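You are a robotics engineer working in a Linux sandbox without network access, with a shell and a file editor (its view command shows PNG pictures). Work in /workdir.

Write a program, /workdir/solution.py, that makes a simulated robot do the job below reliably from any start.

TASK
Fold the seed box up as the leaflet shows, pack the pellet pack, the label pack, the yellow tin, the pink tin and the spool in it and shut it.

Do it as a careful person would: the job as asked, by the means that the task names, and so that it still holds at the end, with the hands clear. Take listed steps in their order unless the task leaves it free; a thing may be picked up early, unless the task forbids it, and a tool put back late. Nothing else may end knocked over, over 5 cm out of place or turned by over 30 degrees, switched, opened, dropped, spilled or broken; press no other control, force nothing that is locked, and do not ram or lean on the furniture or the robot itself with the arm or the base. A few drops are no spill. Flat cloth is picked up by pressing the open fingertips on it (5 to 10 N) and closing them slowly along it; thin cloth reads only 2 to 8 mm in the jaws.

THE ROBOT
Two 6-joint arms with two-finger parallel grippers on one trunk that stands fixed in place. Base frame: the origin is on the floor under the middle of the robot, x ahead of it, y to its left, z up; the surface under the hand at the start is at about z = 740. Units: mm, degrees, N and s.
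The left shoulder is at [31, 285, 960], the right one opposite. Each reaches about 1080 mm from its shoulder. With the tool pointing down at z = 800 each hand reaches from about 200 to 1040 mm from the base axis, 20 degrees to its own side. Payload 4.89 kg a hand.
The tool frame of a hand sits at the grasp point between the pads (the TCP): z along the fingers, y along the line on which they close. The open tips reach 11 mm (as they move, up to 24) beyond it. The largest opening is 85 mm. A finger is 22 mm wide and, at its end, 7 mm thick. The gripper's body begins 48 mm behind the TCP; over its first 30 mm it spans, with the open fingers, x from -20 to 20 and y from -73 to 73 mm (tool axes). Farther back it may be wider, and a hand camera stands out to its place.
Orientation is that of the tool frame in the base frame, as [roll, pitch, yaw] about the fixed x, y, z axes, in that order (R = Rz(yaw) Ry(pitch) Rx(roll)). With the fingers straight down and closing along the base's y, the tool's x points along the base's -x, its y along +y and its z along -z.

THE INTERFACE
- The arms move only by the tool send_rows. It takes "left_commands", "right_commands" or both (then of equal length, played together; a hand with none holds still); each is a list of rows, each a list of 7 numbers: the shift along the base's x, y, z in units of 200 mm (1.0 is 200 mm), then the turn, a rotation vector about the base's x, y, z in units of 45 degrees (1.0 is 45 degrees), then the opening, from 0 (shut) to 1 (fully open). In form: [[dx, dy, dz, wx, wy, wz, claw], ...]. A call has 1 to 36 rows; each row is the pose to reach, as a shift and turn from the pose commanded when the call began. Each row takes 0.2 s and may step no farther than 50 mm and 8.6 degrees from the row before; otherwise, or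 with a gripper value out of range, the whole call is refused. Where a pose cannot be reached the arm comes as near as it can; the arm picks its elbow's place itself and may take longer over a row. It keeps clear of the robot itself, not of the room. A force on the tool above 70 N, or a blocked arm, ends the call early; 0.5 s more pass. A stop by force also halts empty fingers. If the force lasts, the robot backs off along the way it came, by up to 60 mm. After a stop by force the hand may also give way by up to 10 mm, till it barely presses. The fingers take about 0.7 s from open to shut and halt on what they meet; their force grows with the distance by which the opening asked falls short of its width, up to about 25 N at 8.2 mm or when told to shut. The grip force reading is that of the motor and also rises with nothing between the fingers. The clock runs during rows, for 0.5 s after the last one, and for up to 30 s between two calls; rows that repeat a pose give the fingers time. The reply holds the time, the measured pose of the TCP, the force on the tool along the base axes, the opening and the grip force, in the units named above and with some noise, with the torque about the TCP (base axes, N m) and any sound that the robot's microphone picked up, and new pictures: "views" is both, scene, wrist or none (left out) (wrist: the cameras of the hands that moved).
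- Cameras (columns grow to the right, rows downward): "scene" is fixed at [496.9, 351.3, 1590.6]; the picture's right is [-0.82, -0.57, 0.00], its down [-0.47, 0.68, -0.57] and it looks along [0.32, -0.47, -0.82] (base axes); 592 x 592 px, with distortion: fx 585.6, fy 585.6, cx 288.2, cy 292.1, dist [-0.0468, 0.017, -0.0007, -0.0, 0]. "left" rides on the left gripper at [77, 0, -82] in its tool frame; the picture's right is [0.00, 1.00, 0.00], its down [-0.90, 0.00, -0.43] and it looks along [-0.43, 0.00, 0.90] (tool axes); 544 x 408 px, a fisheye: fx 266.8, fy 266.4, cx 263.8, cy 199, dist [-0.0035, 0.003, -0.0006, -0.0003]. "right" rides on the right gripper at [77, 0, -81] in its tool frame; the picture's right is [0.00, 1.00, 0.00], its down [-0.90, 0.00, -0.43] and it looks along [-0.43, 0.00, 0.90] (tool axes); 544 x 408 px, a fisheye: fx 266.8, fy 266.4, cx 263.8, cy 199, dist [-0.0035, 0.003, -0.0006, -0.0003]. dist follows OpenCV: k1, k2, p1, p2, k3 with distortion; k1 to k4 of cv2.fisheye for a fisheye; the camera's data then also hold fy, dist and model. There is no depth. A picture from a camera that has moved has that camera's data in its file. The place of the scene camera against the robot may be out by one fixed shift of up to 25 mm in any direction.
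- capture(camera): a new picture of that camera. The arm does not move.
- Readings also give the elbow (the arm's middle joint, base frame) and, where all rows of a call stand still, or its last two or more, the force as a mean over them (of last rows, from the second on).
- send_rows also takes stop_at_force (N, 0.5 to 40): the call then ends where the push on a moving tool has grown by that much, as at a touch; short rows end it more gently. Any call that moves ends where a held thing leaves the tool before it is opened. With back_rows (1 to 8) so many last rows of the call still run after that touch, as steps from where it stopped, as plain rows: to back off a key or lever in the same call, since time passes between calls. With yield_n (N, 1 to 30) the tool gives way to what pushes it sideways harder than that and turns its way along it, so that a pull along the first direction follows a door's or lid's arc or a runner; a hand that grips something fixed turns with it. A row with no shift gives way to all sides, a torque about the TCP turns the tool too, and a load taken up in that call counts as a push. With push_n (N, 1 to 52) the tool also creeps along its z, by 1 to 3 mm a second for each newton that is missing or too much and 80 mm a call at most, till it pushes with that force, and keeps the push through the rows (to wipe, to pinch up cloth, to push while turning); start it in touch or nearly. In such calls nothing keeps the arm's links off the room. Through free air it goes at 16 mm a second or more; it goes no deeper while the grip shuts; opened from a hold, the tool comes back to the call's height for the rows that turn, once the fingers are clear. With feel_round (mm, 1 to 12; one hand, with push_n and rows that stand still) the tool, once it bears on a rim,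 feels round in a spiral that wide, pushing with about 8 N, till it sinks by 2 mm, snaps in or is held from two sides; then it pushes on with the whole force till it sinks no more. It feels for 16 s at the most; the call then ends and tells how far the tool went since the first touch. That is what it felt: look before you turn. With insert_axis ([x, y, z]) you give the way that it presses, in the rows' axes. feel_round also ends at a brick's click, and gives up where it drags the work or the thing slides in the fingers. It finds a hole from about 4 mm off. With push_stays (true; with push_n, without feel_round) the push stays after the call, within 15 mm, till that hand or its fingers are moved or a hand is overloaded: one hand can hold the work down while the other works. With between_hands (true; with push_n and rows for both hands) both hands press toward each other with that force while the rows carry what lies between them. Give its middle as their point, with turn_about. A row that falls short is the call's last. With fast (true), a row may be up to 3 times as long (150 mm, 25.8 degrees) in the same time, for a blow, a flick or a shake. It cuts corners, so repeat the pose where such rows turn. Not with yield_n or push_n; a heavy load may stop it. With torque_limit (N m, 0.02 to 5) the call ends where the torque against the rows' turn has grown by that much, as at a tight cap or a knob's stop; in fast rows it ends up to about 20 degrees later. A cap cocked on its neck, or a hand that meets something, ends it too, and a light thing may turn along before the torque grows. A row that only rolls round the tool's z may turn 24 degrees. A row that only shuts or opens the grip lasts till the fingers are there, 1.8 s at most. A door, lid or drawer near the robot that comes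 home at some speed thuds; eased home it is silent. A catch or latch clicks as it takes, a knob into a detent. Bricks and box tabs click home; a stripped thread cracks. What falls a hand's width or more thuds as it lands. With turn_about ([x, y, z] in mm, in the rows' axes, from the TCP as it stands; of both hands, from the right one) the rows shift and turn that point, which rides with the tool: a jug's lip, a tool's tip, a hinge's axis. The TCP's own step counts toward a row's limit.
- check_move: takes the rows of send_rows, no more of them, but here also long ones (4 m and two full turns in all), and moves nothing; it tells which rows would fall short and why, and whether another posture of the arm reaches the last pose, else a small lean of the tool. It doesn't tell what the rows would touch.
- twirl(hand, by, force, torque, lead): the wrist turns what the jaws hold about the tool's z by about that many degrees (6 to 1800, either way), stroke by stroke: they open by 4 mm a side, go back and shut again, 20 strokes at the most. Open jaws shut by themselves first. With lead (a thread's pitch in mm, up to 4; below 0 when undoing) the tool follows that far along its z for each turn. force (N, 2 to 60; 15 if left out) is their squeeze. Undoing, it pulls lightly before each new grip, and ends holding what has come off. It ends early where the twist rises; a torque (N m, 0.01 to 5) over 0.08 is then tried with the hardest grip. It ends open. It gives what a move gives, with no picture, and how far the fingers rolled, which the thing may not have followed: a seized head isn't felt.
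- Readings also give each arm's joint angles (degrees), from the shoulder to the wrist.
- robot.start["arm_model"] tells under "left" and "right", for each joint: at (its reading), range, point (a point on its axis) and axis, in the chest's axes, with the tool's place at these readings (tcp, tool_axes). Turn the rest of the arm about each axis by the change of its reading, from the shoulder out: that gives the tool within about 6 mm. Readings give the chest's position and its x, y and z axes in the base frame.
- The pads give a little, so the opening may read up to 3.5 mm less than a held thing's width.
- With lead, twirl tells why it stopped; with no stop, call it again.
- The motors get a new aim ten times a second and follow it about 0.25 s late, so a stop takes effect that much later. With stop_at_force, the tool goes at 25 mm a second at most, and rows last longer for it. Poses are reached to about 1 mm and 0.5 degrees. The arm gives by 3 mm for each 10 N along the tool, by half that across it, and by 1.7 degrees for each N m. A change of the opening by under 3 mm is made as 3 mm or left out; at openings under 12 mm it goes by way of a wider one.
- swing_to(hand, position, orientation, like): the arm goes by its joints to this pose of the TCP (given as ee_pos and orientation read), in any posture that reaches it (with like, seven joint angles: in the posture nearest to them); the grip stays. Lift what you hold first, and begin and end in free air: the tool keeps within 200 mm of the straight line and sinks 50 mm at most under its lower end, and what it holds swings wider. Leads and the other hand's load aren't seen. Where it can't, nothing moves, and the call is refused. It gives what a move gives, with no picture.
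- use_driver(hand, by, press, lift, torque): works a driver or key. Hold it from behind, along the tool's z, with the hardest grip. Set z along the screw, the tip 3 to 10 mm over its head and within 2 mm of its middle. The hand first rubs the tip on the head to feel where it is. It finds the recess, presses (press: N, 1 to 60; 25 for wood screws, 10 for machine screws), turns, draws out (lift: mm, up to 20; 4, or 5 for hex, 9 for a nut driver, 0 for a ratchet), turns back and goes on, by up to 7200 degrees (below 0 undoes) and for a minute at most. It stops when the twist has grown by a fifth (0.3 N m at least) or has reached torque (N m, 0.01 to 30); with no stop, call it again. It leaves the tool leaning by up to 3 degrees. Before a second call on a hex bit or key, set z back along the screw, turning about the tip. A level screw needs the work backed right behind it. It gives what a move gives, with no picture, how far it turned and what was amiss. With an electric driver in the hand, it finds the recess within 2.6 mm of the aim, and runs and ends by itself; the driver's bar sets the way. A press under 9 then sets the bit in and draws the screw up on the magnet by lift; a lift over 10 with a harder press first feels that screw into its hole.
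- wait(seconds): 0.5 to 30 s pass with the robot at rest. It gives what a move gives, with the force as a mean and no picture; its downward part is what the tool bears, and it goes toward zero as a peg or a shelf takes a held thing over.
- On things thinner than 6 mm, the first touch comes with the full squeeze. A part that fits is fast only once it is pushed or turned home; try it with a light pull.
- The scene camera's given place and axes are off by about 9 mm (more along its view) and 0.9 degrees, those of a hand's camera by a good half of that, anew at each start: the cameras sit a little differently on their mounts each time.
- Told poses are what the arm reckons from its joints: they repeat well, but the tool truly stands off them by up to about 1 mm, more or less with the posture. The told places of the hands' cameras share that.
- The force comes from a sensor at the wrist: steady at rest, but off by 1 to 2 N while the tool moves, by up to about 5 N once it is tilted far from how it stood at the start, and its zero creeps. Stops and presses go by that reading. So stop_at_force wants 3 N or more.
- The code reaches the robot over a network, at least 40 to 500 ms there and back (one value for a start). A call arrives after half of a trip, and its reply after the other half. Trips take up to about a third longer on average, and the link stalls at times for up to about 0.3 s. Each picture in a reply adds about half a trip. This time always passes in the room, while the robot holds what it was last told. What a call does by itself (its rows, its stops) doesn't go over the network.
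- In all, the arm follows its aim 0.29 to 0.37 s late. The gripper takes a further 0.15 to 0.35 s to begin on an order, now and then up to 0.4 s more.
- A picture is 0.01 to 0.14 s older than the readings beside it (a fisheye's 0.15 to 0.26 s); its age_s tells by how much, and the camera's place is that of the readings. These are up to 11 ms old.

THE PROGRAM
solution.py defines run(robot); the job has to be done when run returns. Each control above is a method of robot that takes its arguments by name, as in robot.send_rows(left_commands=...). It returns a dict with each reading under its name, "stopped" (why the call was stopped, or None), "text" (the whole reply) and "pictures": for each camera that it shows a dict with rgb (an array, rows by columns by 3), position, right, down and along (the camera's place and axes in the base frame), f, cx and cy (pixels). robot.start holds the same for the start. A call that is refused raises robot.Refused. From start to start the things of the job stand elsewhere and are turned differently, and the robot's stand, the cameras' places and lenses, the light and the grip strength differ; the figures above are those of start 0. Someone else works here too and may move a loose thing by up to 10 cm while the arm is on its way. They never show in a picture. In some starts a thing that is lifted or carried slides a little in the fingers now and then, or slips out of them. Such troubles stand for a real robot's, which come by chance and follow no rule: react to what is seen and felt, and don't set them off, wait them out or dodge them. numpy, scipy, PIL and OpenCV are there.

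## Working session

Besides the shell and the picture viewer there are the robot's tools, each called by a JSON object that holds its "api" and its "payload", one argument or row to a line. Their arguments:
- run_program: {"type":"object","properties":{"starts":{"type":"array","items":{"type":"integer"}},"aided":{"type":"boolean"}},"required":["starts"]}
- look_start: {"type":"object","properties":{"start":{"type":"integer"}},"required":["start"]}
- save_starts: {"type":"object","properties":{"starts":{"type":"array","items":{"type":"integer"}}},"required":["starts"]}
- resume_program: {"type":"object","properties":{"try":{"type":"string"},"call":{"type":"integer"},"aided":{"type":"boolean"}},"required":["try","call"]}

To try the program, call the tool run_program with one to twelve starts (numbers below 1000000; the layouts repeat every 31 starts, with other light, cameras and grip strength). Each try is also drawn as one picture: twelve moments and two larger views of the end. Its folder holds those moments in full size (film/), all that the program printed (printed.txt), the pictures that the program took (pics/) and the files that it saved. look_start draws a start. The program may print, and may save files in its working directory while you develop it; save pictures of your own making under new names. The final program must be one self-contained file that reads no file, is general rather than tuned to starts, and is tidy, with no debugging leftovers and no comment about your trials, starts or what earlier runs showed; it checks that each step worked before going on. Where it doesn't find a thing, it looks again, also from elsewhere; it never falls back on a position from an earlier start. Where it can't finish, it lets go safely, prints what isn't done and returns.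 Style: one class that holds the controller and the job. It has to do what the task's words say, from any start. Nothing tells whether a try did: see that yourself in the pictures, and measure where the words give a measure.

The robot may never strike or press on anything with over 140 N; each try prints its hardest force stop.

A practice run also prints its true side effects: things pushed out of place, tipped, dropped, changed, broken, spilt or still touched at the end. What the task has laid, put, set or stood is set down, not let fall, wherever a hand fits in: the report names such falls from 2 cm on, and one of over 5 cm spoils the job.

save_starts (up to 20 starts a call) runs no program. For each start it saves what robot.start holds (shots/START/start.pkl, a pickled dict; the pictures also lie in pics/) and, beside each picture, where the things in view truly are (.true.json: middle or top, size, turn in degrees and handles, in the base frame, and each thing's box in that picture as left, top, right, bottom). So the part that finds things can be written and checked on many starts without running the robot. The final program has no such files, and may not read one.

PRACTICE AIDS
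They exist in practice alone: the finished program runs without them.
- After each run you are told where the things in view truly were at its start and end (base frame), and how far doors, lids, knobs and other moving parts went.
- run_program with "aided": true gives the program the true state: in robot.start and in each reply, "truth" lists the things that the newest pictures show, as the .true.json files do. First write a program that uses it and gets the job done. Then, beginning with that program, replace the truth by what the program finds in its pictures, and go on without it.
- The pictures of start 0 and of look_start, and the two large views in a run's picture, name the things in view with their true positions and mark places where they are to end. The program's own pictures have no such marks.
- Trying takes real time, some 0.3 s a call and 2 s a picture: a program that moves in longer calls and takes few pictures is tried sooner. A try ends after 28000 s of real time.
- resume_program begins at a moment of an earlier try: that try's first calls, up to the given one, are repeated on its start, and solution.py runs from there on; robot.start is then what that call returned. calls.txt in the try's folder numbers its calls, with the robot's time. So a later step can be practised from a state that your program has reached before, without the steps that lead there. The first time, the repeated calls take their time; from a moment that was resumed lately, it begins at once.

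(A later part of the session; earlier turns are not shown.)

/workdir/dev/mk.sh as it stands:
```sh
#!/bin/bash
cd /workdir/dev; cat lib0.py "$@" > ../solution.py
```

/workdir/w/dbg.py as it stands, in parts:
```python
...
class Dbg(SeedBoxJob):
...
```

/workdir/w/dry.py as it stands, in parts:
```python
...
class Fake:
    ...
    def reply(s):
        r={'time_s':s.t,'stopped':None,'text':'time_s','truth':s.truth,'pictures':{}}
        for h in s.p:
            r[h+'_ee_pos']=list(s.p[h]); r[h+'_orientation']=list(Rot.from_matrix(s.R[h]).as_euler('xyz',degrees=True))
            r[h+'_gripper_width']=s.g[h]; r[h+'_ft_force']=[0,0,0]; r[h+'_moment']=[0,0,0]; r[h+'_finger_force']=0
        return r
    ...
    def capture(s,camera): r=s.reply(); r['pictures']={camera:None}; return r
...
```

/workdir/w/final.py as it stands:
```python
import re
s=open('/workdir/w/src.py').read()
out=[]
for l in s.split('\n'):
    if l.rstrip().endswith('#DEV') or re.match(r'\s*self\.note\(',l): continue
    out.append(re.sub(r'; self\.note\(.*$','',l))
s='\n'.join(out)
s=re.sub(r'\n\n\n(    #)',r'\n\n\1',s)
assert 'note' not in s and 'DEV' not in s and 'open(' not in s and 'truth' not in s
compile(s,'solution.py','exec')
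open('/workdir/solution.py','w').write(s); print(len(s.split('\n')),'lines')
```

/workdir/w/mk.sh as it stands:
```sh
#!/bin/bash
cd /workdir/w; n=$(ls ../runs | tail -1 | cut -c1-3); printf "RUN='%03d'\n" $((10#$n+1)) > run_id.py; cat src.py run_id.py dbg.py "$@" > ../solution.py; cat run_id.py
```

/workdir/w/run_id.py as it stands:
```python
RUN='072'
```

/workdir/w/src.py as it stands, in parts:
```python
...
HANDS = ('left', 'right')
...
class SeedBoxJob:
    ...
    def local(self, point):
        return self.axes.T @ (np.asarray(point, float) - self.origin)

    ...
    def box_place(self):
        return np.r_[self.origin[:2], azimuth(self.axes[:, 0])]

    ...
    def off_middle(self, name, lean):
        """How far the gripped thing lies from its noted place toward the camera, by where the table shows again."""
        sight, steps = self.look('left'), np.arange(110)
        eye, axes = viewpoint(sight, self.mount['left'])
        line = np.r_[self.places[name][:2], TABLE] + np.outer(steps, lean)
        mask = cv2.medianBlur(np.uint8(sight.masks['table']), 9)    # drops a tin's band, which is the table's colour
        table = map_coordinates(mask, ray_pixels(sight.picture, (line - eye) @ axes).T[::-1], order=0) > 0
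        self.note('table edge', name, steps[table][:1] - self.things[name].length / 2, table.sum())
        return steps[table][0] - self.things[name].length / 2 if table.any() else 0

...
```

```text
truly, parts that move: seed box right back ear turns from 90 (shut) to 0 (open) degrees: 0 at the start, -40.8 to 170 on the way, 89.7 at the end; seed box right lid wing turns from 90 (shut) to 0 (open) degrees: 0 at the start, -0.1 to 157.8 on the way, 91.5 at the end; seed box back wall turns from 90 (shut) to 0 (open) degrees: -0 at the start, -0.1 to 90.5 on the way, 87.6 at the end; seed box lid turns from 90 (shut) to 0 (open) degrees: 0 at the start, -1.3 to 93 on the way, 93 at the end; seed box right side turns from 90 (shut) to 0 (open) degrees: 0 at the start, 0 to 150.1 on the way, 90.1 at the end; seed box lid flap turns from 90 (shut) to 0 (open) degrees: 0 at the start, 0 to 119.1 on the way, 86.7 at the end; seed box left lid wing turns from 90 (shut) to 0 (open) degrees: 0 at the start, 0 to 163.6 on the way, 95.6 at the end; seed box left back ear turns from 90 (shut) to 0 (open) degrees: 0 at the start, -52.6 to 166.9 on the way, 89.4 at the end
log 496

start 174: the program ran to its end; ended at 887 s after 361 calls; force stops 0; side effects: none; picture: runs/072_start174/film.png
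truly, at the start (base frame, mm): seed box middle [845.0, -137.0, 741.0], turned 163.0 degrees; pellet pack middle [811.0, 149.0, 752.0], turned 105.0 degrees; seed box inside top [844.0, -139.0, 743.0], turned 163.0 degrees; label pack middle [719.0, 161.0, 750.0], turned 130.0 degrees; yellow tin middle [914.0, 317.0, 751.0], turned -77.0 degrees; pink tin middle [739.0, 269.0, 751.0], turned -123.0 degrees; spool middle [752.0, 348.0, 753.0], turned -159.0 degrees; seed box right back ear middle [691.0, -207.0, 741.0], turned to 0.0 degrees (shut 90.0, open 0.0); seed box right side middle [723.0, -100.0, 741.0], turned to 0.0 degrees (shut 90.0, open 0.0); seed box right lid wing middle [668.0, -316.0, 741.0], turned to 0.0 degrees (shut 90.0, open 0.0); seed box right front ear middle [757.0, 8.0, 741.0], turned to -0.0 degrees (shut 90.0, open 0.0); seed box back wall middle [812.0, -245.0, 741.0], turned to -0.0 degrees (shut 90.0, open 0.0)
truly, at the end (base frame, mm): seed box wall top middle [703.0, -52.0, 793.0], turned to 90.1 degrees (shut 90.0, open 0.0); seed box front wall middle [703.0, -49.0, 767.0], turned to 89.4 degrees (shut 90.0, open 0.0); seed box lid flap middle [703.0, -61.0, 773.0], turned to 87.7 degrees (shut 90.0, open 0.0); seed box inner wall middle [703.0, -56.0, 767.0], turned to 89.1 degrees (shut 90.0, open 0.0); seed box back wall middle [707.0, -224.0, 767.0], turned to 87.5 degrees (shut 90.0, open 0.0); seed box right back ear middle [634.0, -221.0, 767.0], turned to 89.4 degrees (shut 90.0, open 0.0); seed box lid middle [705.0, -143.0, 793.0], turned to 91.9 degrees (shut 90.0, open 0.0); seed box right lid wing middle [609.0, -142.0, 774.0], turned to 93.4 degrees (shut 90.0, open 0.0); seed box right side middle [603.0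, -138.0, 767.0], turned to 89.5 degrees (shut 90.0, open 0.0); seed box left side middle [807.0, -133.0, 767.0], turned to 89.3 degrees (shut 90.0, open 0.0)
truly, parts that move: seed box right back ear turns from 90 (shut) to 0 (open) degrees: 0 at the start, -51.2 to 167.9 on the way, 89.4 at the end; seed box right side turns from 90 (shut) to 0 (open) degrees: 0 at the start, 0 to 152.8 on the way, 89.5 at the end; seed box right lid wing turns from 90 (shut) to 0 (open) degrees: 0 at the start, -0.1 to 161.7 on the way, 93.4 at the end; seed box right front ear turns from 90 (shut) to 0 (open) degrees: -0 at the start, -51.3 to 161.6 on the way, 89.6 at the end; seed box back wall turns from 90 (shut) to 0 (open) degrees: -0 at the start, -0.2 to 89.3 on the way, 87.5 at the end; seed box lid turns from 90 (shut) to 0 (open) degrees: 0 at the start, -1.4 to 92.1 on the way, 91.9 at the end; seed box lid flap turns from 90 (shut) to 0 (open) degrees: 0 at the start, 0 to 119.1 on the way, 87.7 at the end; seed box left back ear turns from 90 (shut) to 0 (open) degrees: 0 at the start, -41.5 to 168.4 on the way, 89.4 at the end
log 386
The label pack has slipped out of the fingers.

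start 175: the program ran to its end; ended at 580 s after 232 calls; force stops 0; side effects: none; picture: runs/072_start175/film.png
truly, at the start (base frame, mm): seed box middle [773.0, 12.0, 741.0], turned -150.0 degrees; pellet pack middle [692.0, 247.0, 752.0], turned -169.0 degrees; seed box inside top [774.0, 10.0, 743.0], turned -150.0 degrees; label pack middle [881.0, 265.0, 750.0], turned 39.0 degrees; yellow tin middle [666.0, 353.0, 751.0], turned 147.0 degrees; pink tin middle [888.0, 363.0, 751.0], turned 99.0 degrees; spool middle [786.0, 322.0, 753.0], turned -3.0 degrees; seed box right side middle [662.0, -52.0, 741.0], turned to 0.0 degrees (shut 90.0, open 0.0); seed box right front ear middle [607.0, 46.0, 741.0], turned to -0.0 degrees (shut 90.0, open 0.0); seed box right back ear middle [718.0, -149.0, 741.0], turned to 0.0 degrees (shut 90.0, open 0.0); seed box front wall middle [717.0, 109.0, 741.0], turned to -0.0 degrees (shut 90.0, open 0.0); seed box wall top middle [703.0, 134.0, 741.0], turned to -0.0 degrees (shut 90.0, open 0.0); seed box inner wall middle [688.0, 159.0, 741.0], turned to -0.0 degrees (shut 90.0, open 0.0); seed box back wall middle [829.0, -86.0, 741.0], turned to -0.0 degrees (shut 90.0, open 0.0); seed box right lid wing middle [782.0, -240.0, 741.0], turned to 0.0 degrees (shut 90.0, open 0.0); seed box left front ear middle [827.0, 172.0, 741.0], turned to -0.0 degrees (shut 90.0, open 0.0)
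truly, at the end (base frame, mm): seed box middle [665.0, -230.0, 742.0], turned 179.0 degrees; pellet pack middle [692.0, 247.0, 752.0], turned -169.0 degrees; seed box inside top [665.0, -232.0, 743.0], turned 179.0 degrees; label pack middle [881.0, 265.0, 750.0], turned 39.0 degrees; yellow tin middle [666.0, 353.0, 751.0], turned 147.0 degrees; pink tin middle [888.0, 363.0, 751.0], turned 99.0 degrees; spool middle [786.0, 322.0, 753.0], turned -3.0 degrees; seed box inner wall middle [666.0, -136.0, 796.0], turned to 68.5 degrees (shut 90.0, open 0.0); seed box wall top middle [666.0, -112.0, 785.0], turned to 41.1 degrees (shut 90.0, open 0.0); seed box right front ear middle [592.0, -145.0, 769.0], turned to 88.5 degrees (shut 90.0, open 0.0); seed box left back ear middle [738.0, -315.0, 768.0], turned to 89.3 degrees (shut 90.0, open 0.0); seed box right back ear middle [589.0, -312.0, 768.0], turned to 90.2 degrees (shut 90.0, open 0.0); seed box front wall middle [666.0, -128.0, 762.0], turned to 51.6 degrees (shut 90.0, open 0.0); seed box left side middle [767.0, -232.0, 767.0], turned to 87.3 degrees (shut 90.0, open 0.0); seed box right side middle [562.0, -229.0, 767.0], turned to 87.0 degrees (shut 90.0, open 0.0); seed box back wall middle [663.0, -342.0, 742.0], turned to 0.0 degrees (shut 90.0, open 0.0)
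truly, parts that move: seed box right side turns from 90 (shut) to 0 (open) degrees: 0 at the start, 0 to 151.1 on the way, 87 at the end; seed box right front ear turns from 90 (shut) to 0 (open) degrees: -0 at the start, -44.8 to 165 on the way, 88.5 at the end; seed box right back ear turns from 90 (shut) to 0 (open) degrees: 0 at the start, -44.8 to 168.4 on the way, 90.2 at the end; seed box front wall turns from 90 (shut) to 0 (open) degrees: -0 at the start, -0 to 90.6 on the way, 51.6 at the end; seed box wall top turns from 90 (shut) to 0 (open) degrees: -0 at the start, -0 to 98.2 on the way, 41.1 at the end; seed box inner wall turns from 90 (shut) to 0 (open) degrees: -0 at the start, -0 to 116.1 on the way, 68.5 at the end; seed box back wall turns from 90 (shut) to 0 (open) degrees: -0 at the start, -0 to 0.7 on the way, 0 at the end; seed box right lid wing turns from 90 (shut) to 0 (open) degrees: 0 at the start, 0 to 0 on the way, 0 at the end
log 793
FAILED fold_front the tabs of the front wall do not click home

start 180: the program ran to its end; ended at 913 s after 365 calls; force stops 0; side effects: none; picture: runs/072_start180/film.png
truly, at the start (base frame, mm): seed box middle [827.0, -211.0, 741.0], turned -164.0 degrees; pellet pack middle [936.0, 61.0, 752.0], turned -113.0 degrees; seed box inside top [827.0, -212.0, 743.0], turned -164.0 degrees; label pack middle [820.0, 123.0, 750.0], turned -28.0 degrees; yellow tin middle [653.0, -71.0, 751.0], turned 9.0 degrees; pink tin middle [707.0, 38.0, 751.0], turned -99.0 degrees; spool middle [637.0, 145.0, 753.0], turned -4.0 degrees; seed box right back ear middle [735.0, -352.0, 741.0], turned to 0.0 degrees (shut 90.0, open 0.0); seed box right side middle [704.0, -245.0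, 741.0], turned to 0.0 degrees (shut 90.0, open 0.0); seed box right front ear middle [674.0, -136.0, 741.0], turned to -0.0 degrees (shut 90.0, open 0.0); seed box right lid wing middle [774.0, -456.0, 741.0], turned to 0.0 degrees (shut 90.0, open 0.0); seed box back wall middle [857.0, -319.0, 741.0], turned to -0.0 degrees (shut 90.0, open 0.0); seed box lid middle [886.0, -422.0, 741.0], turned to 0.0 degrees (shut 90.0, open 0.0); seed box front wall middle [797.0, -102.0, 741.0], turned to -0.0 degrees (shut 90.0, open 0.0)
truly, at the end (base frame, mm): seed box middle [704.0, -140.0, 741.0], turned 180.0 degrees; seed box wall top middle [705.0, -56.0, 793.0], turned to 88.4 degrees (shut 90.0, open 0.0); seed box front wall middle [705.0, -53.0, 767.0], turned to 89.4 degrees (shut 90.0, open 0.0); seed box right front ear middle [632.0, -56.0, 767.0], turned to 89.6 degrees (shut 90.0, open 0.0); seed box inner wall middle [705.0, -60.0, 768.0], turned to 90.8 degrees (shut 90.0, open 0.0); seed box lid flap middle [704.0, -64.0, 770.0], turned to 87.4 degrees (shut 90.0, open 0.0); seed box back wall middle [704.0, -227.0, 767.0], turned to 88.1 degrees (shut 90.0, open 0.0); seed box lid middle [704.0, -147.0, 792.0], turned to 92.4 degrees (shut 90.0, open 0.0); seed box right lid wing middle [608.0, -143.0, 772.0], turned to 92.7 degrees (shut 90.0, open 0.0); seed box right side middle [603.0, -140.0, 767.0], turned to 90.2 degrees (shut 90.0, open 0.0); seed box left side middle [806.0, -140.0, 767.0], turned to 89.3 degrees (shut 90.0, open 0.0)
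truly, parts that move: seed box right back ear turns from 90 (shut) to 0 (open) degrees: 0 at the start, -50.1 to 168.8 on the way, 90 at the end; seed box right side turns from 90 (shut) to 0 (open) degrees: 0 at the start, 0 to 152.4 on the way, 90.2 at the end; seed box right front ear turns from 90 (shut) to 0 (open) degrees: -0 at the start, -50.1 to 164.5 on the way, 89.6 at the end; seed box right lid wing turns from 90 (shut) to 0 (open) degrees: 0 at the start, 0 to 160.5 on the way, 92.7 at the end; seed box back wall turns from 90 (shut) to 0 (open) degrees: -0 at the start, -0.1 to 88.7 on the way, 88.1 at the end; seed box lid turns from 90 (shut) to 0 (open) degrees: 0 at the start, -1.5 to 92.4 on the way, 92.4 at the end; seed box front wall turns from 90 (shut) to 0 (open) degrees: -0 at the start, -0 to 90.5 on the way, 89.4 at the end; seed box wall top turns from 90 (shut) to 0 (open) degrees: -0 at the start, -0.1 to 98.1 on the way, 88.4 at the end
log 720

start 181: the program ran to its end; ended at 923 s after 359 calls; force stops 0; side effects: none; picture: runs/072_start181/film.png
truly, at the start (base frame, mm): seed box middle [801.0, -132.0, 741.0], turned 178.0 degrees; pellet pack middle [803.0, 160.0, 752.0], turned -43.0 degrees; seed box inside top [801.0, -134.0, 743.0], turned 178.0 degrees; label pack middle [730.0, 284.0, 750.0], turned -52.0 degrees; yellow tin middle [659.0, 118.0, 751.0], turned 124.0 degrees; pink tin middle [937.0, 242.0, 751.0], turned 47.0 degrees; spool middle [858.0, 318.0, 753.0], turned -112.0 degrees; seed box right side middle [674.0, -128.0, 741.0], turned to 0.0 degrees (shut 90.0, open 0.0); seed box right front ear middle [678.0, -15.0, 741.0], turned to -0.0 degrees (shut 90.0, open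 0.0); seed box right back ear middle [670.0, -239.0, 741.0], turned to 0.0 degrees (shut 90.0, open 0.0); seed box front wall middle [805.0, -20.0, 741.0], turned to -0.0 degrees (shut 90.0, open 0.0); seed box right lid wing middle [676.0, -350.0, 741.0], turned to 0.0 degrees (shut 90.0, open 0.0); seed box back wall middle [797.0, -245.0, 741.0], turned to -0.0 degrees (shut 90.0, open 0.0); seed box inner wall middle [807.0, 37.0, 741.0], turned to -0.0 degrees (shut 90.0, open 0.0); seed box wall top middle [806.0, 9.0, 741.0], turned to -0.0 degrees (shut 90.0, open 0.0)
truly, at the end (base frame, mm): seed box wall top middle [704.0, -58.0, 793.0], turned to 88.3 degrees (shut 90.0, open 0.0); seed box front wall middle [704.0, -55.0, 767.0], turned to 89.4 degrees (shut 90.0, open 0.0); seed box right front ear middle [631.0, -58.0, 767.0], turned to 89.6 degrees (shut 90.0, open 0.0); seed box inner wall middle [704.0, -62.0, 768.0], turned to 90.9 degrees (shut 90.0, open 0.0); seed box lid flap middle [704.0, -66.0, 771.0], turned to 87.3 degrees (shut 90.0, open 0.0); seed box back wall middle [704.0, -229.0, 767.0], turned to 87.5 degrees (shut 90.0, open 0.0); seed box lid middle [704.0, -148.0, 793.0], turned to 92.4 degrees (shut 90.0, open 0.0); seed box right lid wing middle [607.0, -145.0, 773.0], turned to 90.9 degrees (shut 90.0, open 0.0); seed box right side middle [602.0, -142.0, 767.0], turned to 89.3 degrees (shut 90.0, open 0.0); seed box left lid wing middle [799.0, -145.0, 773.0], turned to 94.8 degrees (shut 90.0, open 0.0); seed box left side middle [805.0, -141.0, 767.0], turned to 89.7 degrees (shut 90.0, open 0.0)
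truly, parts that move: seed box right side turns from 90 (shut) to 0 (open) degrees: 0 at the start, 0 to 150.5 on the way, 89.3 at the end; seed box right front ear turns from 90 (shut) to 0 (open) degrees: -0 at the start, -42.4 to 165.2 on the way, 89.6 at the end; seed box right back ear turns from 90 (shut) to 0 (open) degrees: 0 at the start, -42.4 to 170 on the way, 89.5 at the end; seed box front wall turns from 90 (shut) to 0 (open) degrees: -0 at the start, -0 to 90.6 on the way, 89.4 at the end; seed box right lid wing turns from 90 (shut) to 0 (open) degrees: 0 at the start, 0 to 157 on the way, 90.9 at the end; seed box back wall turns from 90 (shut) to 0 (open) degrees: -0 at the start, -0 to 89.9 on the way, 87.5 at the end; seed box inner wall turns from 90 (shut) to 0 (open) degrees: -0 at the start, -0 to 108.6 on the way, 90.9 at the end; seed box wall top turns from 90 (shut) to 0 (open) degrees: -0 at the start, -0 to 98.1 on the way, 88.3 at the end
log 372
The pink tin has slipped out of the fingers.

start 185: the program ran to its end; ended at 931 s after 352 calls; force stops 0; side effects: none; picture: runs/072_start185/film.png
truly, at the start (base frame, mm): seed box middle [812.0, -103.0, 741.0], turned -166.0 degrees; pellet pack middle [933.0, 203.0, 752.0], turned 102.0 degrees; seed box inside top [813.0, -105.0, 743.0], turned -166.0 degrees; label pack middle [717.0, 365.0, 750.0], turned 103.0 degrees; yellow tin middle [844.0, 268.0, 751.0], turned 46.0 degrees; pink tin middle [1039.0, 223.0, 751.0], turned -128.0 degrees; spool middle [727.0, 157.0, 753.0], turned -93.0 degrees; seed box right side middle [689.0, -134.0, 741.0], turned to 0.0 degrees (shut 90.0, open 0.0); seed box right back ear middle [716.0, -242.0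, 741.0], turned to 0.0 degrees (shut 90.0, open 0.0); seed box right front ear middle [662.0, -25.0, 741.0], turned to -0.0 degrees (shut 90.0, open 0.0); seed box right lid wing middle [752.0, -347.0, 741.0], turned to 0.0 degrees (shut 90.0, open 0.0); seed box back wall middle [839.0, -212.0, 741.0], turned to -0.0 degrees (shut 90.0, open 0.0); seed box front wall middle [785.0, 6.0, 741.0], turned to -0.0 degrees (shut 90.0, open 0.0); seed box lid middle [865.0, -316.0, 741.0], turned to 0.0 degrees (shut 90.0, open 0.0); seed box wall top middle [778.0, 34.0, 741.0], turned to -0.0 degrees (shut 90.0, open 0.0); seed box inner wall middle [771.0, 61.0, 741.0], turned to -0.0 degrees (shut 90.0, open 0.0)
truly, at the end (base frame, mm): seed box wall top middle [754.0, -54.0, 793.0], turned to 87.7 degrees (shut 90.0, open 0.0); seed box front wall middle [754.0, -51.0, 767.0], turned to 89.4 degrees (shut 90.0, open 0.0); seed box right front ear middle [681.0, -55.0, 767.0], turned to 89.6 degrees (shut 90.0, open 0.0); seed box lid flap middle [754.0, -62.0, 772.0], turned to 87.3 degrees (shut 90.0, open 0.0); seed box inner wall middle [754.0, -58.0, 768.0], turned to 91.5 degrees (shut 90.0, open 0.0); seed box back wall middle [754.0, -225.0, 767.0], turned to 87.5 degrees (shut 90.0, open 0.0); seed box lid middle [754.0, -145.0, 793.0], turned to 92.4 degrees (shut 90.0, open 0.0); seed box right lid wing middle [658.0, -142.0, 773.0], turned to 91.6 degrees (shut 90.0, open 0.0); seed box right side middle [652.0, -138.0, 767.0], turned to 89.9 degrees (shut 90.0, open 0.0); seed box left side middle [856.0, -137.0, 767.0], turned to 89.7 degrees (shut 90.0, open 0.0)
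truly, parts that move: seed box right side turns from 90 (shut) to 0 (open) degrees: 0 at the start, 0 to 151.1 on the way, 89.9 at the end; seed box right back ear turns from 90 (shut) to 0 (open) degrees: 0 at the start, -44.8 to 170 on the way, 89.6 at the end; seed box right front ear turns from 90 (shut) to 0 (open) degrees: -0 at the start, -44.8 to 164 on the way, 89.6 at the end; seed box right lid wing turns from 90 (shut) to 0 (open) degrees: 0 at the start, 0 to 158.5 on the way, 91.6 at the end; seed box back wall turns from 90 (shut) to 0 (open) degrees: -0 at the start, -0 to 89.6 on the way, 87.5 at the end; seed box front wall turns from 90 (shut) to 0 (open) degrees: -0 at the start, -0 to 90.5 on the way, 89.4 at the end; seed box lid turns from 90 (shut) to 0 (open) degrees: 0 at the start, -1.2 to 92.4 on the way, 92.4 at the end; seed box wall top turns from 90 (shut) to 0 (open) degrees: -0 at the start, -0 to 98 on the way, 87.7 at the end
log 396
```

```bash
cd /workdir/w; rm final_072.py; sed -i 's/from its noted place toward the camera/from its known place toward the camera/' src.py; python final.py; awk 'length>120' ../solution.py; cp ../solution.py final_072.py; sed -n '/=== fold_front/,$p' log/072_793.txt | cut -c1-200
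```

```text
1395 lines
=== fold_front after call 106 t=278.6 edge=589.4938878600396
#112 hold t=294 | R [ -9.8 -30.    8. ] e[-2.4  0.5 11.7] F[ 0.9  0.4 27.6] g51.3
#117 >>  stopped in row 4 (right hand): the held thing left the tool; the comma
#117 stop t=309 | L [ 117.6 -125.5  116.6] e[0. 0. 0.] F[-3.4 -2.7  1.4] g0.0 | R [-11.  -29.1 100.4] e[0. 0. 0.] F[1.5 0.5 0.5] g49.0
   look 123  
#123 fit t=320 good 972 stray 0 err ? si[0]=86 si[1]=87 frar[0]=88 frar[1]=87 baar[0]=91 baar[1]=91 fr=46
#126 hold t=330 | R [-10.7  29.9   7.9] e[-2.   0.3 10.8] F[-0.2 -0.9 28.6] g50.2
#128 over t=338 | L [ 40.3 -43.5  51.1] e[0.3 0.5 3.1] F[-1.2 -0.9  3.7] g0.0
#129 down t=342 | L [ 40.2 -51.   15.5] e[0.3 1.9 3.5] F[0.1 2.8 4.4] g0.0
#130 up t=345 | L [ 40.4 -43.8  48.3] e[0.3 0.2 0.3] F[0.3 0.4 1.1] g0.0
#131 down t=349 | L [ 39.9 -51.5  13.2] e[-0.1  1.4  1.2] F[-0.1  2.3  4.1] g0.0
#132 up t=351 | L [ 39.9 -43.6  47.8] e[-0.1  0.4 -0.2] F[ 0.4 -0.2  0.8] g0.0
#133 down t=355 | L [ 40.  -51.7  12.8] e[-0.   1.2  0.8] F[-0.6  2.8  3.1] g0.0
#134 up t=357 | L [ 39.9 -43.5  47.8] e[-0.1  0.5 -0.2] F[0.1 0.6 0.8] g0.0
#138 rolled t=369 | L [ 52.4 -72.9  13.8] e[0.1 5.6 2.3] F[-1.6 13.2  4.6] g49.0
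#139 pinch t=371 | L [ 52.5 -73.8  12.6] e[ 0.1  5.3 -0. ] F[-3.3 13.8  0.1] g47.9
#140 pinch t=372 | L [ 52.7 -74.6  12.3] e[ 0.2  5.5 -1.4] F[-4.  14.7  0. ] g47.9
#141 pinch t=374 | L [ 52.4 -76.6  12.2] e[-0.1  6.4 -2.5] F[-5.2 18.6 -0.6] g47.5
#142 pinch t=376 | L [ 52.7 -76.8  12.3] e[ 0.2  6.1 -4.3] F[-6.7 17.8 -3.7] g47.1
#143 pinch t=377 | L [ 52.9 -77.7  12.7] e[ 0.4  6.2 -5.9] F[-7.1 18.9 -6. ] g47.1
#144 pinch t=379 | L [ 53.  -78.5  15. ] e[ 0.4  7.3 -5.6] F[-7.7 21.  -7.6] g47.1
#147 >>  stopped in row 4 (right hand): the held thing left the tool; the comma
#147 stop t=384 | L [ 54.2 -77.8  98.9] e[0. 0. 0.] F[-0.   0.4 -0.2] g60.4 | R [ -9.4  27.1 101.4] e[0. 0. 0.] F[-1.1  0.5  0.2] g50.9
   look 153  
#153 fit t=395 good 916 stray 2 err ? si[0]=86 si[1]=87 frar[0]=88 frar[1]=87 baar[0]=92 baar[1]=91 fr=44 ri=57 li=39
#156 hold t=404 | R [-10.8  29.6   7.6] e[-2.3 -0.  11.7] F[ 1.7 -0.8 28.8] g52.1
#158 over t=413 | L [ 41.  -44.2  48.9] e[ 1.  -0.2  0.9] F[-0.3 -0.6 -0.5] g0.0
#159 down t=418 | L [ 40.3 -53.1  12.9] e[ 0.4 -0.1  0.9] F[-0.5  0.6  0.7] g0.0
#160 up t=420 | L [ 40.3 -44.2  48.5] e[ 0.3 -0.3  0.5] F[-0.1  0.5 -0.5] g0.0
#161 down t=424 | L [ 40.2 -53.2  12.8] e[ 0.2 -0.2  0.8] F[-0.4  1.   0.5] g0.0
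#162 up t=426 | L [ 40.1 -44.6  48.3] e[ 0.1 -0.7  0.3] F[ 0.2  0.5 -0.9] g0.0
#163 down t=429 | L [ 40.4 -53.2  13. ] e[ 0.4 -0.2  1. ] F[-0.7  0.8  0.5] g0.0
#164 up t=432 | L [ 39.9 -44.5  48.3] e[-0.1 -0.6  0.3] F[-0.4  0.3 -0.8] g0.0
#168 >>  stopped in row 13 (left hand): the held thing left the tool; the comma
#168 stop t=444 | L [ 51.8 -77.8   9.7] e[0. 0. 0.] F[-0.   1.3  0.7] g30.8 | R [-11.2  30.    8.2] e[0. 0. 0.] F[3.5 0.8 8.2] g49.8
#169 rolled t=446 | L [ 52.2 -78.2   9.3] e[0.1 0.2 0.4] F[-0.6  2.7 -0.5] g24.7
#170 pinch t=447 | L [ 52.3 -80.7   9.8] e[ 0.4 -1.7 -0.2] F[-0.3 -2.2  0.5] g19.4
#171 pinch t=449 | L [ 52.5 -83.9   9.7] e[ 0.6 -3.6 -1.3] F[ 0.4 -8.3 -0.7] g12.2
#172 pinch t=450 | L [ 52.6 -84.9   9.6] e[ 0.6 -1.8 -2.4] F[-0.7 -4.5 -3.1] g9.1
#177 rim t=460 | L [ 30.4 -81.4  55.2] e[ 0.4  0.9 18.8] F[ 6.5 -3.6 32.5] g0.0
#182 rim t=469 | L [-44.4 -81.   54.9] e[ 0.7  1.2 24. ] F[ 6.8 -3.6 39.6] g0.0
#187 rim t=478 | L [ 55.2 -81.   54.9] e[ 0.2  1.2 22.4] F[ 7.1 -4.6 41.2] g0.0
#189 >>  stopped in row 4 (right hand): the held thing left the tool; the comma
#189 stop t=480 | L [ 55.8 -81.4  80. ] e[0. 0. 0.] F[ 0.4 -0.2  0.2] g0.0 | R [-11.1  30.3  99.4] e[0. 0. 0.] F[-0.   0.7  0.6] g49.0
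   look 195  
#195 fit t=491 good 888 stray 0 err ? si[0]=86 si[1]=87 frar[0]=88 frar[1]=87 baar[0]=93 baar[1]=91 fr=47 ri=57 li=36
#198 hold t=500 | R [-10.7  30.3   7.5] e[-1.5  0.8 11. ] F[ 1.2 -1.7 28.1] g51.7
#200 over t=509 | L [ 41.  -43.9  49. ] e[1.1 0.2 1. ] F[ 0.2 -0.2  0. ] g0.0
#201 down t=512 | L [ 40.6 -52.7  16.2] e[0.7 0.5 4.2] F[1.7 2.2 6. ] g0.0
#202 up t=514 | L [ 40.8 -43.7  48.9] e[0.9 0.4 0.9] F[0.2 0.1 0. ] g0.0
#203 down t=519 | L [ 40.4 -52.7  13. ] e[0.4 0.4 1. ] F[0.5 1.  1.2] g0.0
#204 up t=521 | L [ 40.  -44.2  48.3] e[ 0.1 -0.1  0.3] F[ 0.   0.  -0.1] g0.0
#205 down t=525 | L [ 40.  -52.8  12.6] e[0.  0.3 0.6] F[-0.1  0.6  1.3] g0.0
#206 up t=527 | L [ 40.1 -44.   48.1] e[0.2 0.1 0.1] F[ 0.1  0.2 -0.4] g0.0
#210 rolled t=541 | L [ 51.8 -78.4   9.5] e[-0.2 -0.1  0.5] F[0.9 2.2 0.3] g25.5
#211 pinch t=542 | L [ 51.9 -79.9   9.7] e[-0.1 -1.  -0.3] F[ 1.7 -2.9  0.8] g18.6
#212 pinch t=544 | L [ 52.3 -83.5   9.8] e[ 0.4 -3.3 -1.2] F[ 1.5 -8.5  0.5] g11.0
#213 pinch t=545 | L [ 52.2 -84.4   9.7] e[ 0.2 -1.3 -2.3] F[ 1.2 -2.9 -1.9] g9.1
#218 rim t=556 | L [ 30.1 -81.3  55.1] e[ 0.2  0.9 19. ] F[ 6.3 -3.3 32.3] g0.0
#223 rim t=564 | L [-45.1 -80.8  55. ] e[ 0.   1.4 24. ] F[ 8.2 -3.9 39. ] g0.0
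#228 rim t=573 | L [ 55.  -80.6  54.7] e[ 0.   1.6 22.5] F[ 7.8 -4.6 40.8] g0.0
FAILED fold_front the tabs of the front wall do not click home
#231 >>  stopped in row 4 (right hand): the held thing left the tool; the comma
#231 stop t=577 | L [ 54.7 -80.7 199.8] e[0. 0. 0.] F[ 0.3  0.2 -0.7] g0.0 | R [-11.5  31.3  96. ] e[0. 0. 0.] F[-0.2 -0.5  0.4] g49.0
```

View /workdir/runs/072_start175/film.png

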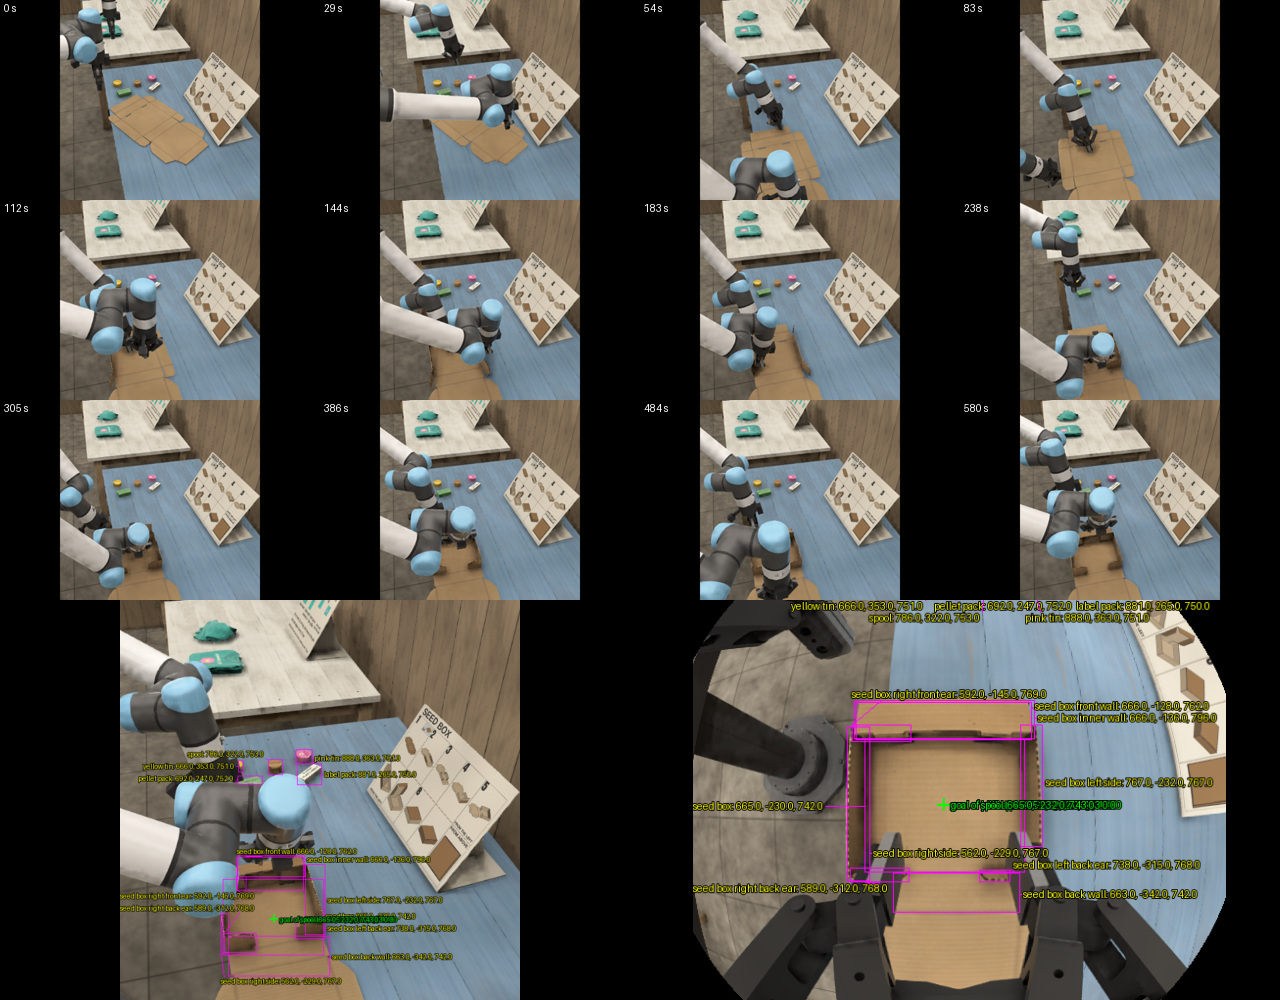

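```bash
cd /workdir/w; for f in log/072_*.txt; do echo "-- $f"; sed -n '/=== fold_front/,/=== fold_back/p' $f | grep -E "rolled|pinch|rim |click|over t|fit t" | cut -c1-135; done
```

```text
-- log/072_058.txt
#148 fit t=370 good 944 stray 38 err ? si[0]=87 si[1]=87 frar[0]=90 frar[1]=90 baar[0]=90 baar[1]=89 fr=46
#154 over t=390 | L [ 40.  -43.7  51.1] e[0.1 0.2 3.1] F[-0.9 -1.7  3. ] g0.0
#165 rolled t=423 | L [ 52.8 -77.2  10.5] e[0.9 1.1 1.5] F[-0.6  4.1  1.9] g26.0
#166 pinch t=425 | L [ 52.8 -78.9  10.5] e[ 0.8 -0.3  0.5] F[-1.4  2.8  0.5] g21.2
#167 pinch t=426 | L [ 52.8 -81.1  10.6] e[ 0.7 -1.3 -0.4] F[ 2.1 -2.  -0.6] g16.5
#168 pinch t=429 | L [ 53.  -84.2  11.2] e[ 0.9 -1.2 -0.8] F[ 1.2 -2.4 -3.2] g9.2
#172 >> heard: click, click 
#174 rim t=440 | L [ 30.3 -81.5  55.1] e[ 0.3  0.8 19. ] F[ 5.  -2.1 33.7] g0.0
-- log/072_144.txt
#122 fit t=325 good 989 stray 0 err ? si[0]=87 si[1]=87 frar[0]=89 frar[1]=89 baar[0]=92 baar[1]=91 fr=45
#128 over t=345 | L [ 40.2 -43.9  51.2] e[0.2 0.2 3.2] F[-0.4 -1.7  4. ] g0.0
#138 rolled t=377 | L [ 52.4 -74.5  11.9] e[0.4 3.6 2.9] F[-1.3 10.2  3.7] g26.4
#139 pinch t=378 | L [ 52.8 -75.8  12.7] e[0.8 3.  2.6] F[-1.1  8.9  3.7] g22.4
#140 pinch t=380 | L [ 52.8 -78.1  13. ] e[0.7 1.5 2. ] F[0.5 5.9 2.8] g18.4
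#141 pinch t=382 | L [ 52.5 -82.1  13.7] e[0.5 0.9 1.7] F[-1.   4.4  2.9] g9.2
#145 >> heard: click, click 
#146 rim t=392 | L [ 30.4 -81.5  56.3] e[ 0.5  0.8 18.1] F[ 5.3 -2.5 31.7] g0.0
-- log/072_169.txt
#123 fit t=317 good 970 stray 0 err ? si[0]=86 si[1]=88 frar[0]=89 frar[1]=90 baar[0]=90 baar[1]=90 fr=46
#128 over t=334 | L [ 39.9 -43.9  51. ] e[0.  0.1 3. ] F[-0.1 -1.5  4. ] g0.0
#138 rolled t=365 | L [ 52.4 -75.2  10.8] e[0.6 3.1 1.8] F[-0.8  7.   2.1] g25.9
#139 pinch t=366 | L [ 52.4 -76.4  11.2] e[0.4 2.3 1.1] F[-0.5  7.9  0.8] g22.0
#140 pinch t=368 | L [ 52.8 -79.4  11.4] e[0.8 0.5 0.4] F[-1.2  3.5 -0.3] g16.0
#141 pinch t=370 | L [ 52.5 -82.4  11.6] e[ 0.5  0.6 -0.4] F[-1.4  3.2 -1.6] g9.2
#145 >> heard: click, click 
#147 rim t=381 | L [ 30.1 -81.   55. ] e[ 0.2  1.2 19.4] F[ 7.7 -3.2 33.1] g0.0
-- log/072_372.txt
#121 fit t=318 good 938 stray 30 err ? si[0]=86 si[1]=87 frar[0]=89 frar[1]=90 baar[0]=91 baar[1]=90 fr=46
#127 over t=338 | L [ 40.3 -44.1  50.7] e[ 0.4 -0.1  2.7] F[-1.6 -2.4  4.5] g0.0
#137 rolled t=370 | L [ 52.2 -74.9  10.5] e[0.3 3.4 1.5] F[-1.7  7.2  2. ] g25.9
#138 pinch t=372 | L [ 52.4 -76.4  10.7] e[0.4 2.3 0.6] F[-0.7  6.2  0.5] g22.0
#139 pinch t=373 | L [ 52.2 -78.5  11.2] e[0.2 1.1 0.1] F[-0.5  2.5  0.8] g17.8
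#140 pinch t=376 | L [ 52.4 -82.5  11.4] e[ 0.4  0.5 -0.6] F[-1.7  1.9 -0.4] g9.1
#144 >> heard: click, click 
#145 rim t=386 | L [ 30.3 -81.2  55.4] e[ 0.4  1.2 17.1] F[ 6.2 -2.5 31.7] g0.0
-- log/072_386.txt
#121 fit t=307 good 935 stray 0 err ? si[0]=87 si[1]=87 frar[0]=89 frar[1]=88 baar[0]=90 baar[1]=92 fr=46
#127 over t=326 | L [ 40.4 -44.3  52.3] e[ 0.4 -0.2  4.3] F[-0.  -2.9  6.7] g0.0
#137 rolled t=356 | L [ 52.9 -75.7  10.4] e[0.9 2.6 1.4] F[-1.4  9.1  0.5] g26.4
#138 pinch t=358 | L [ 52.9 -77.5  10.8] e[1.  1.3 0.7] F[0.4 4.7 0.1] g21.4
#139 pinch t=360 | L [ 52.9 -80.3  11.1] e[ 0.8 -0.4  0.1] F[ 0.   1.8 -0.1] g15.2
#140 pinch t=362 | L [ 53.1 -83.4  11.6] e[ 1.1 -0.3 -0.4] F[ 1.2  0.9 -1.1] g9.2
#144 >> heard: click, click 
#146 rim t=372 | L [ 30.3 -81.3  55.2] e[ 0.5  1.  19.5] F[ 4.7 -1.8 33.1] g0.0
-- log/072_396.txt
#124 fit t=328 good 971 stray 0 err ? si[0]=86 si[1]=88 frar[0]=89 frar[1]=90 baar[0]=95 baar[1]=92 fr=46
#129 over t=347 | L [ 40.2 -44.2  49.9] e[ 0.2 -0.2  1.9] F[-0.6 -1.1  4.7] g0.0
#139 rolled t=379 | L [ 52.5 -74.5  10.5] e[0.6 3.8 1.4] F[-2.7 10.5  2.3] g26.4
#140 pinch t=381 | L [ 52.5 -76.9  10.8] e[0.5 1.9 0.8] F[-1.6  7.6  1.5] g20.8
#141 pinch t=384 | L [ 52.3 -79.5  11.4] e[0.2 0.3 0.4] F[-0.6  2.   1.5] g15.2
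#142 pinch t=386 | L [ 52.6 -82.3  11.4] e[ 0.6  0.7 -0.6] F[-2.2  3.3 -0.3] g9.2
#146 >> heard: click, click 
#147 rim t=396 | L [ 30.6 -80.9  54.9] e[ 0.6  1.4 17.9] F[ 5.5 -2.2 31.9] g0.0
-- log/072_496.txt
#123 fit t=352 good 954 stray 0 err ? si[0]=86 si[1]=89 frar[0]=89 frar[1]=87 baar[0]=94 baar[1]=93 fr=46
#129 over t=373 | L [ 40.3 -44.   50.3] e[0.3 0.  2.3] F[-0.5 -0.9  3.5] g0.0
#139 rolled t=406 | L [ 53.  -75.7  11.3] e[1.  2.5 2.2] F[-0.1  7.5  1.7] g26.7
#140 pinch t=408 | L [ 52.9 -75.9  11.9] e[0.9 2.8 1.8] F[-0.9  9.   0.4] g22.8
#141 pinch t=410 | L [ 52.8 -78.7  12. ] e[0.8 1.  0.9] F[-0.2  7.1 -0.4] g18.1
#142 pinch t=413 | L [ 52.7 -82.8  12. ] e[ 0.8  0.2 -0. ] F[-1.6  5.8 -0.8] g9.2
#146 >> heard: click, click 
#147 rim t=424 | L [ 30.5 -81.9  55.4] e[ 0.6  0.5 18. ] F[ 6.3 -3.  31.6] g0.0
-- log/072_514.txt
#121 fit t=319 good 946 stray 16 err ? si[0]=87 si[1]=86 frar[0]=89 frar[1]=89 baar[0]=90 baar[1]=90 fr=45
#127 over t=338 | L [ 40.3 -44.9  52. ] e[ 0.3 -0.9  4. ] F[-0.3 -2.1  5.5] g0.0
#137 rolled t=370 | L [ 52.7 -75.3  11.1] e[0.8 2.9 2.1] F[-1.6  9.   2.4] g25.9
#138 pinch t=371 | L [ 52.7 -76.2  11.1] e[0.6 2.5 1. ] F[-1.7  8.6  0.7] g22.4
#139 pinch t=373 | L [ 52.7 -78.1  11.6] e[0.8 1.5 0.5] F[-1.5  6.2 -0.3] g18.9
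#140 pinch t=374 | L [ 52.5 -82.9  11.9] e[ 0.6  0.1 -0.1] F[-1.9  4.9  0.1] g9.1
#144 >> heard: click, click 
#145 rim t=384 | L [ 30.5 -81.6  55.5] e[ 0.6  0.6 18.5] F[ 7.3 -2.8 31.9] g0.0
-- log/072_720.txt
#138 fit t=338 good 991 stray 5 err ? si[0]=87 si[1]=87 frar[0]=89 frar[1]=89 baar[0]=93 baar[1]=91 fr=46
#143 over t=356 | L [ 40.3 -43.6  51.2] e[0.4 0.4 3.2] F[ 0.2 -1.5  3.3] g0.0
#154 rolled t=388 | L [ 51.9 -76.3   9.5] e[-0.1  2.1  0.5] F[-1.9  6.6  1.5] g25.7
#155 pinch t=390 | L [ 51.7 -78.4  10. ] e[-0.4  0.5 -0.1] F[-1.7  2.4  0.5] g21.6
#156 pinch t=392 | L [ 52.2 -81.1  10.2] e[ 0.2 -1.1 -0.8] F[-2.1 -0.7 -0.6] g15.7
#157 pinch t=394 | L [ 52.  -84.2  10.5] e[ 0.1 -1.2 -1.5] F[-2.1  0.7 -3.4] g9.2
#161 >> heard: click, click 
#162 rim t=404 | L [ 30.3 -82.   55.9] e[ 0.3  0.4 17.2] F[ 7.5 -4.  32.4] g0.0
-- log/072_793.txt
#123 fit t=320 good 972 stray 0 err ? si[0]=86 si[1]=87 frar[0]=88 frar[1]=87 baar[0]=91 baar[1]=91 fr=46
#128 over t=338 | L [ 40.3 -43.5  51.1] e[0.3 0.5 3.1] F[-1.2 -0.9  3.7] g0.0
#138 rolled t=369 | L [ 52.4 -72.9  13.8] e[0.1 5.6 2.3] F[-1.6 13.2  4.6] g49.0
#139 pinch t=371 | L [ 52.5 -73.8  12.6] e[ 0.1  5.3 -0. ] F[-3.3 13.8  0.1] g47.9
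#140 pinch t=372 | L [ 52.7 -74.6  12.3] e[ 0.2  5.5 -1.4] F[-4.  14.7  0. ] g47.9
#141 pinch t=374 | L [ 52.4 -76.6  12.2] e[-0.1  6.4 -2.5] F[-5.2 18.6 -0.6] g47.5
#142 pinch t=376 | L [ 52.7 -76.8  12.3] e[ 0.2  6.1 -4.3] F[-6.7 17.8 -3.7] g47.1
#143 pinch t=377 | L [ 52.9 -77.7  12.7] e[ 0.4  6.2 -5.9] F[-7.1 18.9 -6. ] g47.1
#144 pinch t=379 | L [ 53.  -78.5  15. ] e[ 0.4  7.3 -5.6] F[-7.7 21.  -7.6] g47.1
#153 fit t=395 good 916 stray 2 err ? si[0]=86 si[1]=87 frar[0]=88 frar[1]=87 baar[0]=92 baar[1]=91 fr=44 ri=57 li=39
#158 over t=413 | L [ 41.  -44.2  48.9] e[ 1.  -0.2  0.9] F[-0.3 -0.6 -0.5] g0.0
#169 rolled t=446 | L [ 52.2 -78.2   9.3] e[0.1 0.2 0.4] F[-0.6  2.7 -0.5] g24.7
#170 pinch t=447 | L [ 52.3 -80.7   9.8] e[ 0.4 -1.7 -0.2] F[-0.3 -2.2  0.5] g19.4
#171 pinch t=449 | L [ 52.5 -83.9   9.7] e[ 0.6 -3.6 -1.3] F[ 0.4 -8.3 -0.7] g12.2
#172 pinch t=450 | L [ 52.6 -84.9   9.6] e[ 0.6 -1.8 -2.4] F[-0.7 -4.5 -3.1] g9.1
#177 rim t=460 | L [ 30.4 -81.4  55.2] e[ 0.4  0.9 18.8] F[ 6.5 -3.6 32.5] g0.0
#182 rim t=469 | L [-44.4 -81.   54.9] e[ 0.7  1.2 24. ] F[ 6.8 -3.6 39.6] g0.0
#187 rim t=478 | L [ 55.2 -81.   54.9] e[ 0.2  1.2 22.4] F[ 7.1 -4.6 41.2] g0.0
#195 fit t=491 good 888 stray 0 err ? si[0]=86 si[1]=87 frar[0]=88 frar[1]=87 baar[0]=93 baar[1]=91 fr=47 ri=57 li=36
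#200 over t=509 | L [ 41.  -43.9  49. ] e[1.1 0.2 1. ] F[ 0.2 -0.2  0. ] g0.0
#210 rolled t=541 | L [ 51.8 -78.4   9.5] e[-0.2 -0.1  0.5] F[0.9 2.2 0.3] g25.5
#211 pinch t=542 | L [ 51.9 -79.9   9.7] e[-0.1 -1.  -0.3] F[ 1.7 -2.9  0.8] g18.6
#212 pinch t=544 | L [ 52.3 -83.5   9.8] e[ 0.4 -3.3 -1.2] F[ 1.5 -8.5  0.5] g11.0
#213 pinch t=545 | L [ 52.2 -84.4   9.7] e[ 0.2 -1.3 -2.3] F[ 1.2 -2.9 -1.9] g9.1
#218 rim t=556 | L [ 30.1 -81.3  55.1] e[ 0.2  0.9 19. ] F[ 6.3 -3.3 32.3] g0.0
#223 rim t=564 | L [-45.1 -80.8  55. ] e[ 0.   1.4 24. ] F[ 8.2 -3.9 39. ] g0.0
#228 rim t=573 | L [ 55.  -80.6  54.7] e[ 0.   1.6 22.5] F[ 7.8 -4.6 40.8] g0.0
FAILED fold_front the tabs of the front wall do not click home
-- log/072_816.txt
#113 fit t=326 good 887 stray 101 err ? si[0]=88 si[1]=87 frar[0]=90 frar[1]=91 baar[0]=92 baar[1]=93 fr=46
#118 over t=345 | L [ 40.3 -44.   50.8] e[0.3 0.  2.8] F[-0.9 -1.8  4.3] g0.0
#128 rolled t=379 | L [ 51.6 -75.4   9.1] e[-0.4  2.9 -0. ] F[-0.7  8.1  1.5] g26.5
#129 pinch t=380 | L [ 51.6 -77.4   9.2] e[-0.4  1.3 -0.8] F[-1.5  5.4  0.1] g21.2
#130 pinch t=382 | L [ 51.6 -80.    9.5] e[-0.5 -0.2 -1.5] F[-1.   1.4 -0.9] g15.7
#131 pinch t=384 | L [ 51.8 -82.8  10.1] e[-0.2  0.2 -1.9] F[-1.8  0.9 -3.2] g9.2
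#135 >> heard: click, click 
#136 rim t=395 | L [ 30.  -80.9  55.3] e[-0.   1.5 16.9] F[ 6.5 -3.9 32.1] g0.0
-- log/072_838.txt
#136 fit t=380 good 899 stray 92 err ? si[0]=87 si[1]=88 frar[0]=89 frar[1]=89 baar[0]=91 baar[1]=90 fr=47
#141 over t=399 | L [ 40.8 -44.7  51.2] e[ 0.9 -0.6  3.2] F[ 0.1 -1.2  4.1] g0.0
#151 rolled t=434 | L [ 53.1 -76.9  10.3] e[1.  1.4 1.3] F[0.9 2.6 2.4] g25.9
#152 pinch t=435 | L [ 53.2 -78.9  10.4] e[ 1.1 -0.2  0.3] F[0.6 1.2 0.2] g22.4
#153 pinch t=437 | L [ 53.3 -81.1  10.8] e[ 1.2 -1.4 -0.2] F[ 1.9 -2.2  0.6] g17.9
#154 pinch t=440 | L [ 52.9 -85.   11.4] e[ 0.8 -1.9 -0.6] F[ 1.1 -1.6 -0.6] g9.3
#158 >> heard: click, click 
#160 rim t=452 | L [ 30.5 -81.5  54.5] e[ 0.6  0.9 18.8] F[ 6.9 -4.5 33.7] g0.0
```

```bash
cd /workdir/runs/072_start175; sed -n '122,148p' calls.txt | cut -c1-170; ls; ls /workdir/w/*.py; grep -l "fold_front\|roll_front" /workdir/w/t*.py
```

```text
122 319.8 s send_rows
123 319.8 s capture
124 325.5 s send_rows
125 328.2 s send_rows
126 329.5 s send_rows
127 331.9 s send_rows
128 338.1 s send_rows
129 341.8 s send_rows
130 344.9 s send_rows
131 348.7 s send_rows
132 350.8 s send_rows
133 354.6 s send_rows
134 356.7 s send_rows
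135 359.5 s send_rows
136 362.0 s send_rows
137 365.4 s send_rows
138 369.3 s send_rows
139 370.9 s send_rows
140 372.4 s send_rows
141 373.9 s send_rows
142 375.5 s send_rows
143 377.1 s send_rows
144 378.6 s send_rows
145 381.7 s send_rows
146 383.1 s send_rows
147 384.5 s send_rows
148 386.4 s send_rows
calls.txt
film
film.png
pics
printed.txt
solution.py
/workdir/w/core.py
/workdir/w/core_053.py
/workdir/w/core_055.py
/workdir/w/core_064.py
/workdir/w/core_old.py
/workdir/w/dbg.py
/workdir/w/dbg_064.py
/workdir/w/dbg_old.py
/workdir/w/dry.py
/workdir/w/dry_064.py
/workdir/w/ed.py
/workdir/w/ends.py
/workdir/w/final.py
/workdir/w/final_065.py
/workdir/w/final_068.py
/workdir/w/final_072.py
/workdir/w/job.py
/workdir/w/job_053.py
/workdir/w/job_055.py
/workdir/w/job_064.py
/workdir/w/job_old.py
/workdir/w/off.py
/workdir/w/run_id.py
/workdir/w/see.py
/workdir/w/see_053.py
/workdir/w/see_055.py
/workdir/w/see_064.py
/workdir/w/src.py
/workdir/w/src_071.py
/workdir/w/stats.py
/workdir/w/t.py
/workdir/w/t1.py
/workdir/w/t2.py
/workdir/w/t3.py
/workdir/w/tt.py
```

```bash
cd /workdir/w; cat > t4.py <<'E'
def run(robot):
    s=Dbg(robot); s.tag='p%d'%round(s.reply['time_s'])
    out={}
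    for h in HANDS:
        r=robot.capture(camera=h)
        for x in r.get('truth') or []: out[x['name'].replace('seed box ','')]=x
    print(' '.join(f'{n}={x["now"]:.0f}' for n,x in sorted(out.items()) if 'now' in x and abs(x['now'])>=.5))
    b=out.get('seed box'); print(b and (b['centre'],b['yaw'],b['tilt']), s.box_place())
    for n in ('front wall','wall top','inner wall'):
        if n in out: print(n, s.local(out[n]['centre']))
E
./mk.sh t4.py
```

```text
RUN='073'
```

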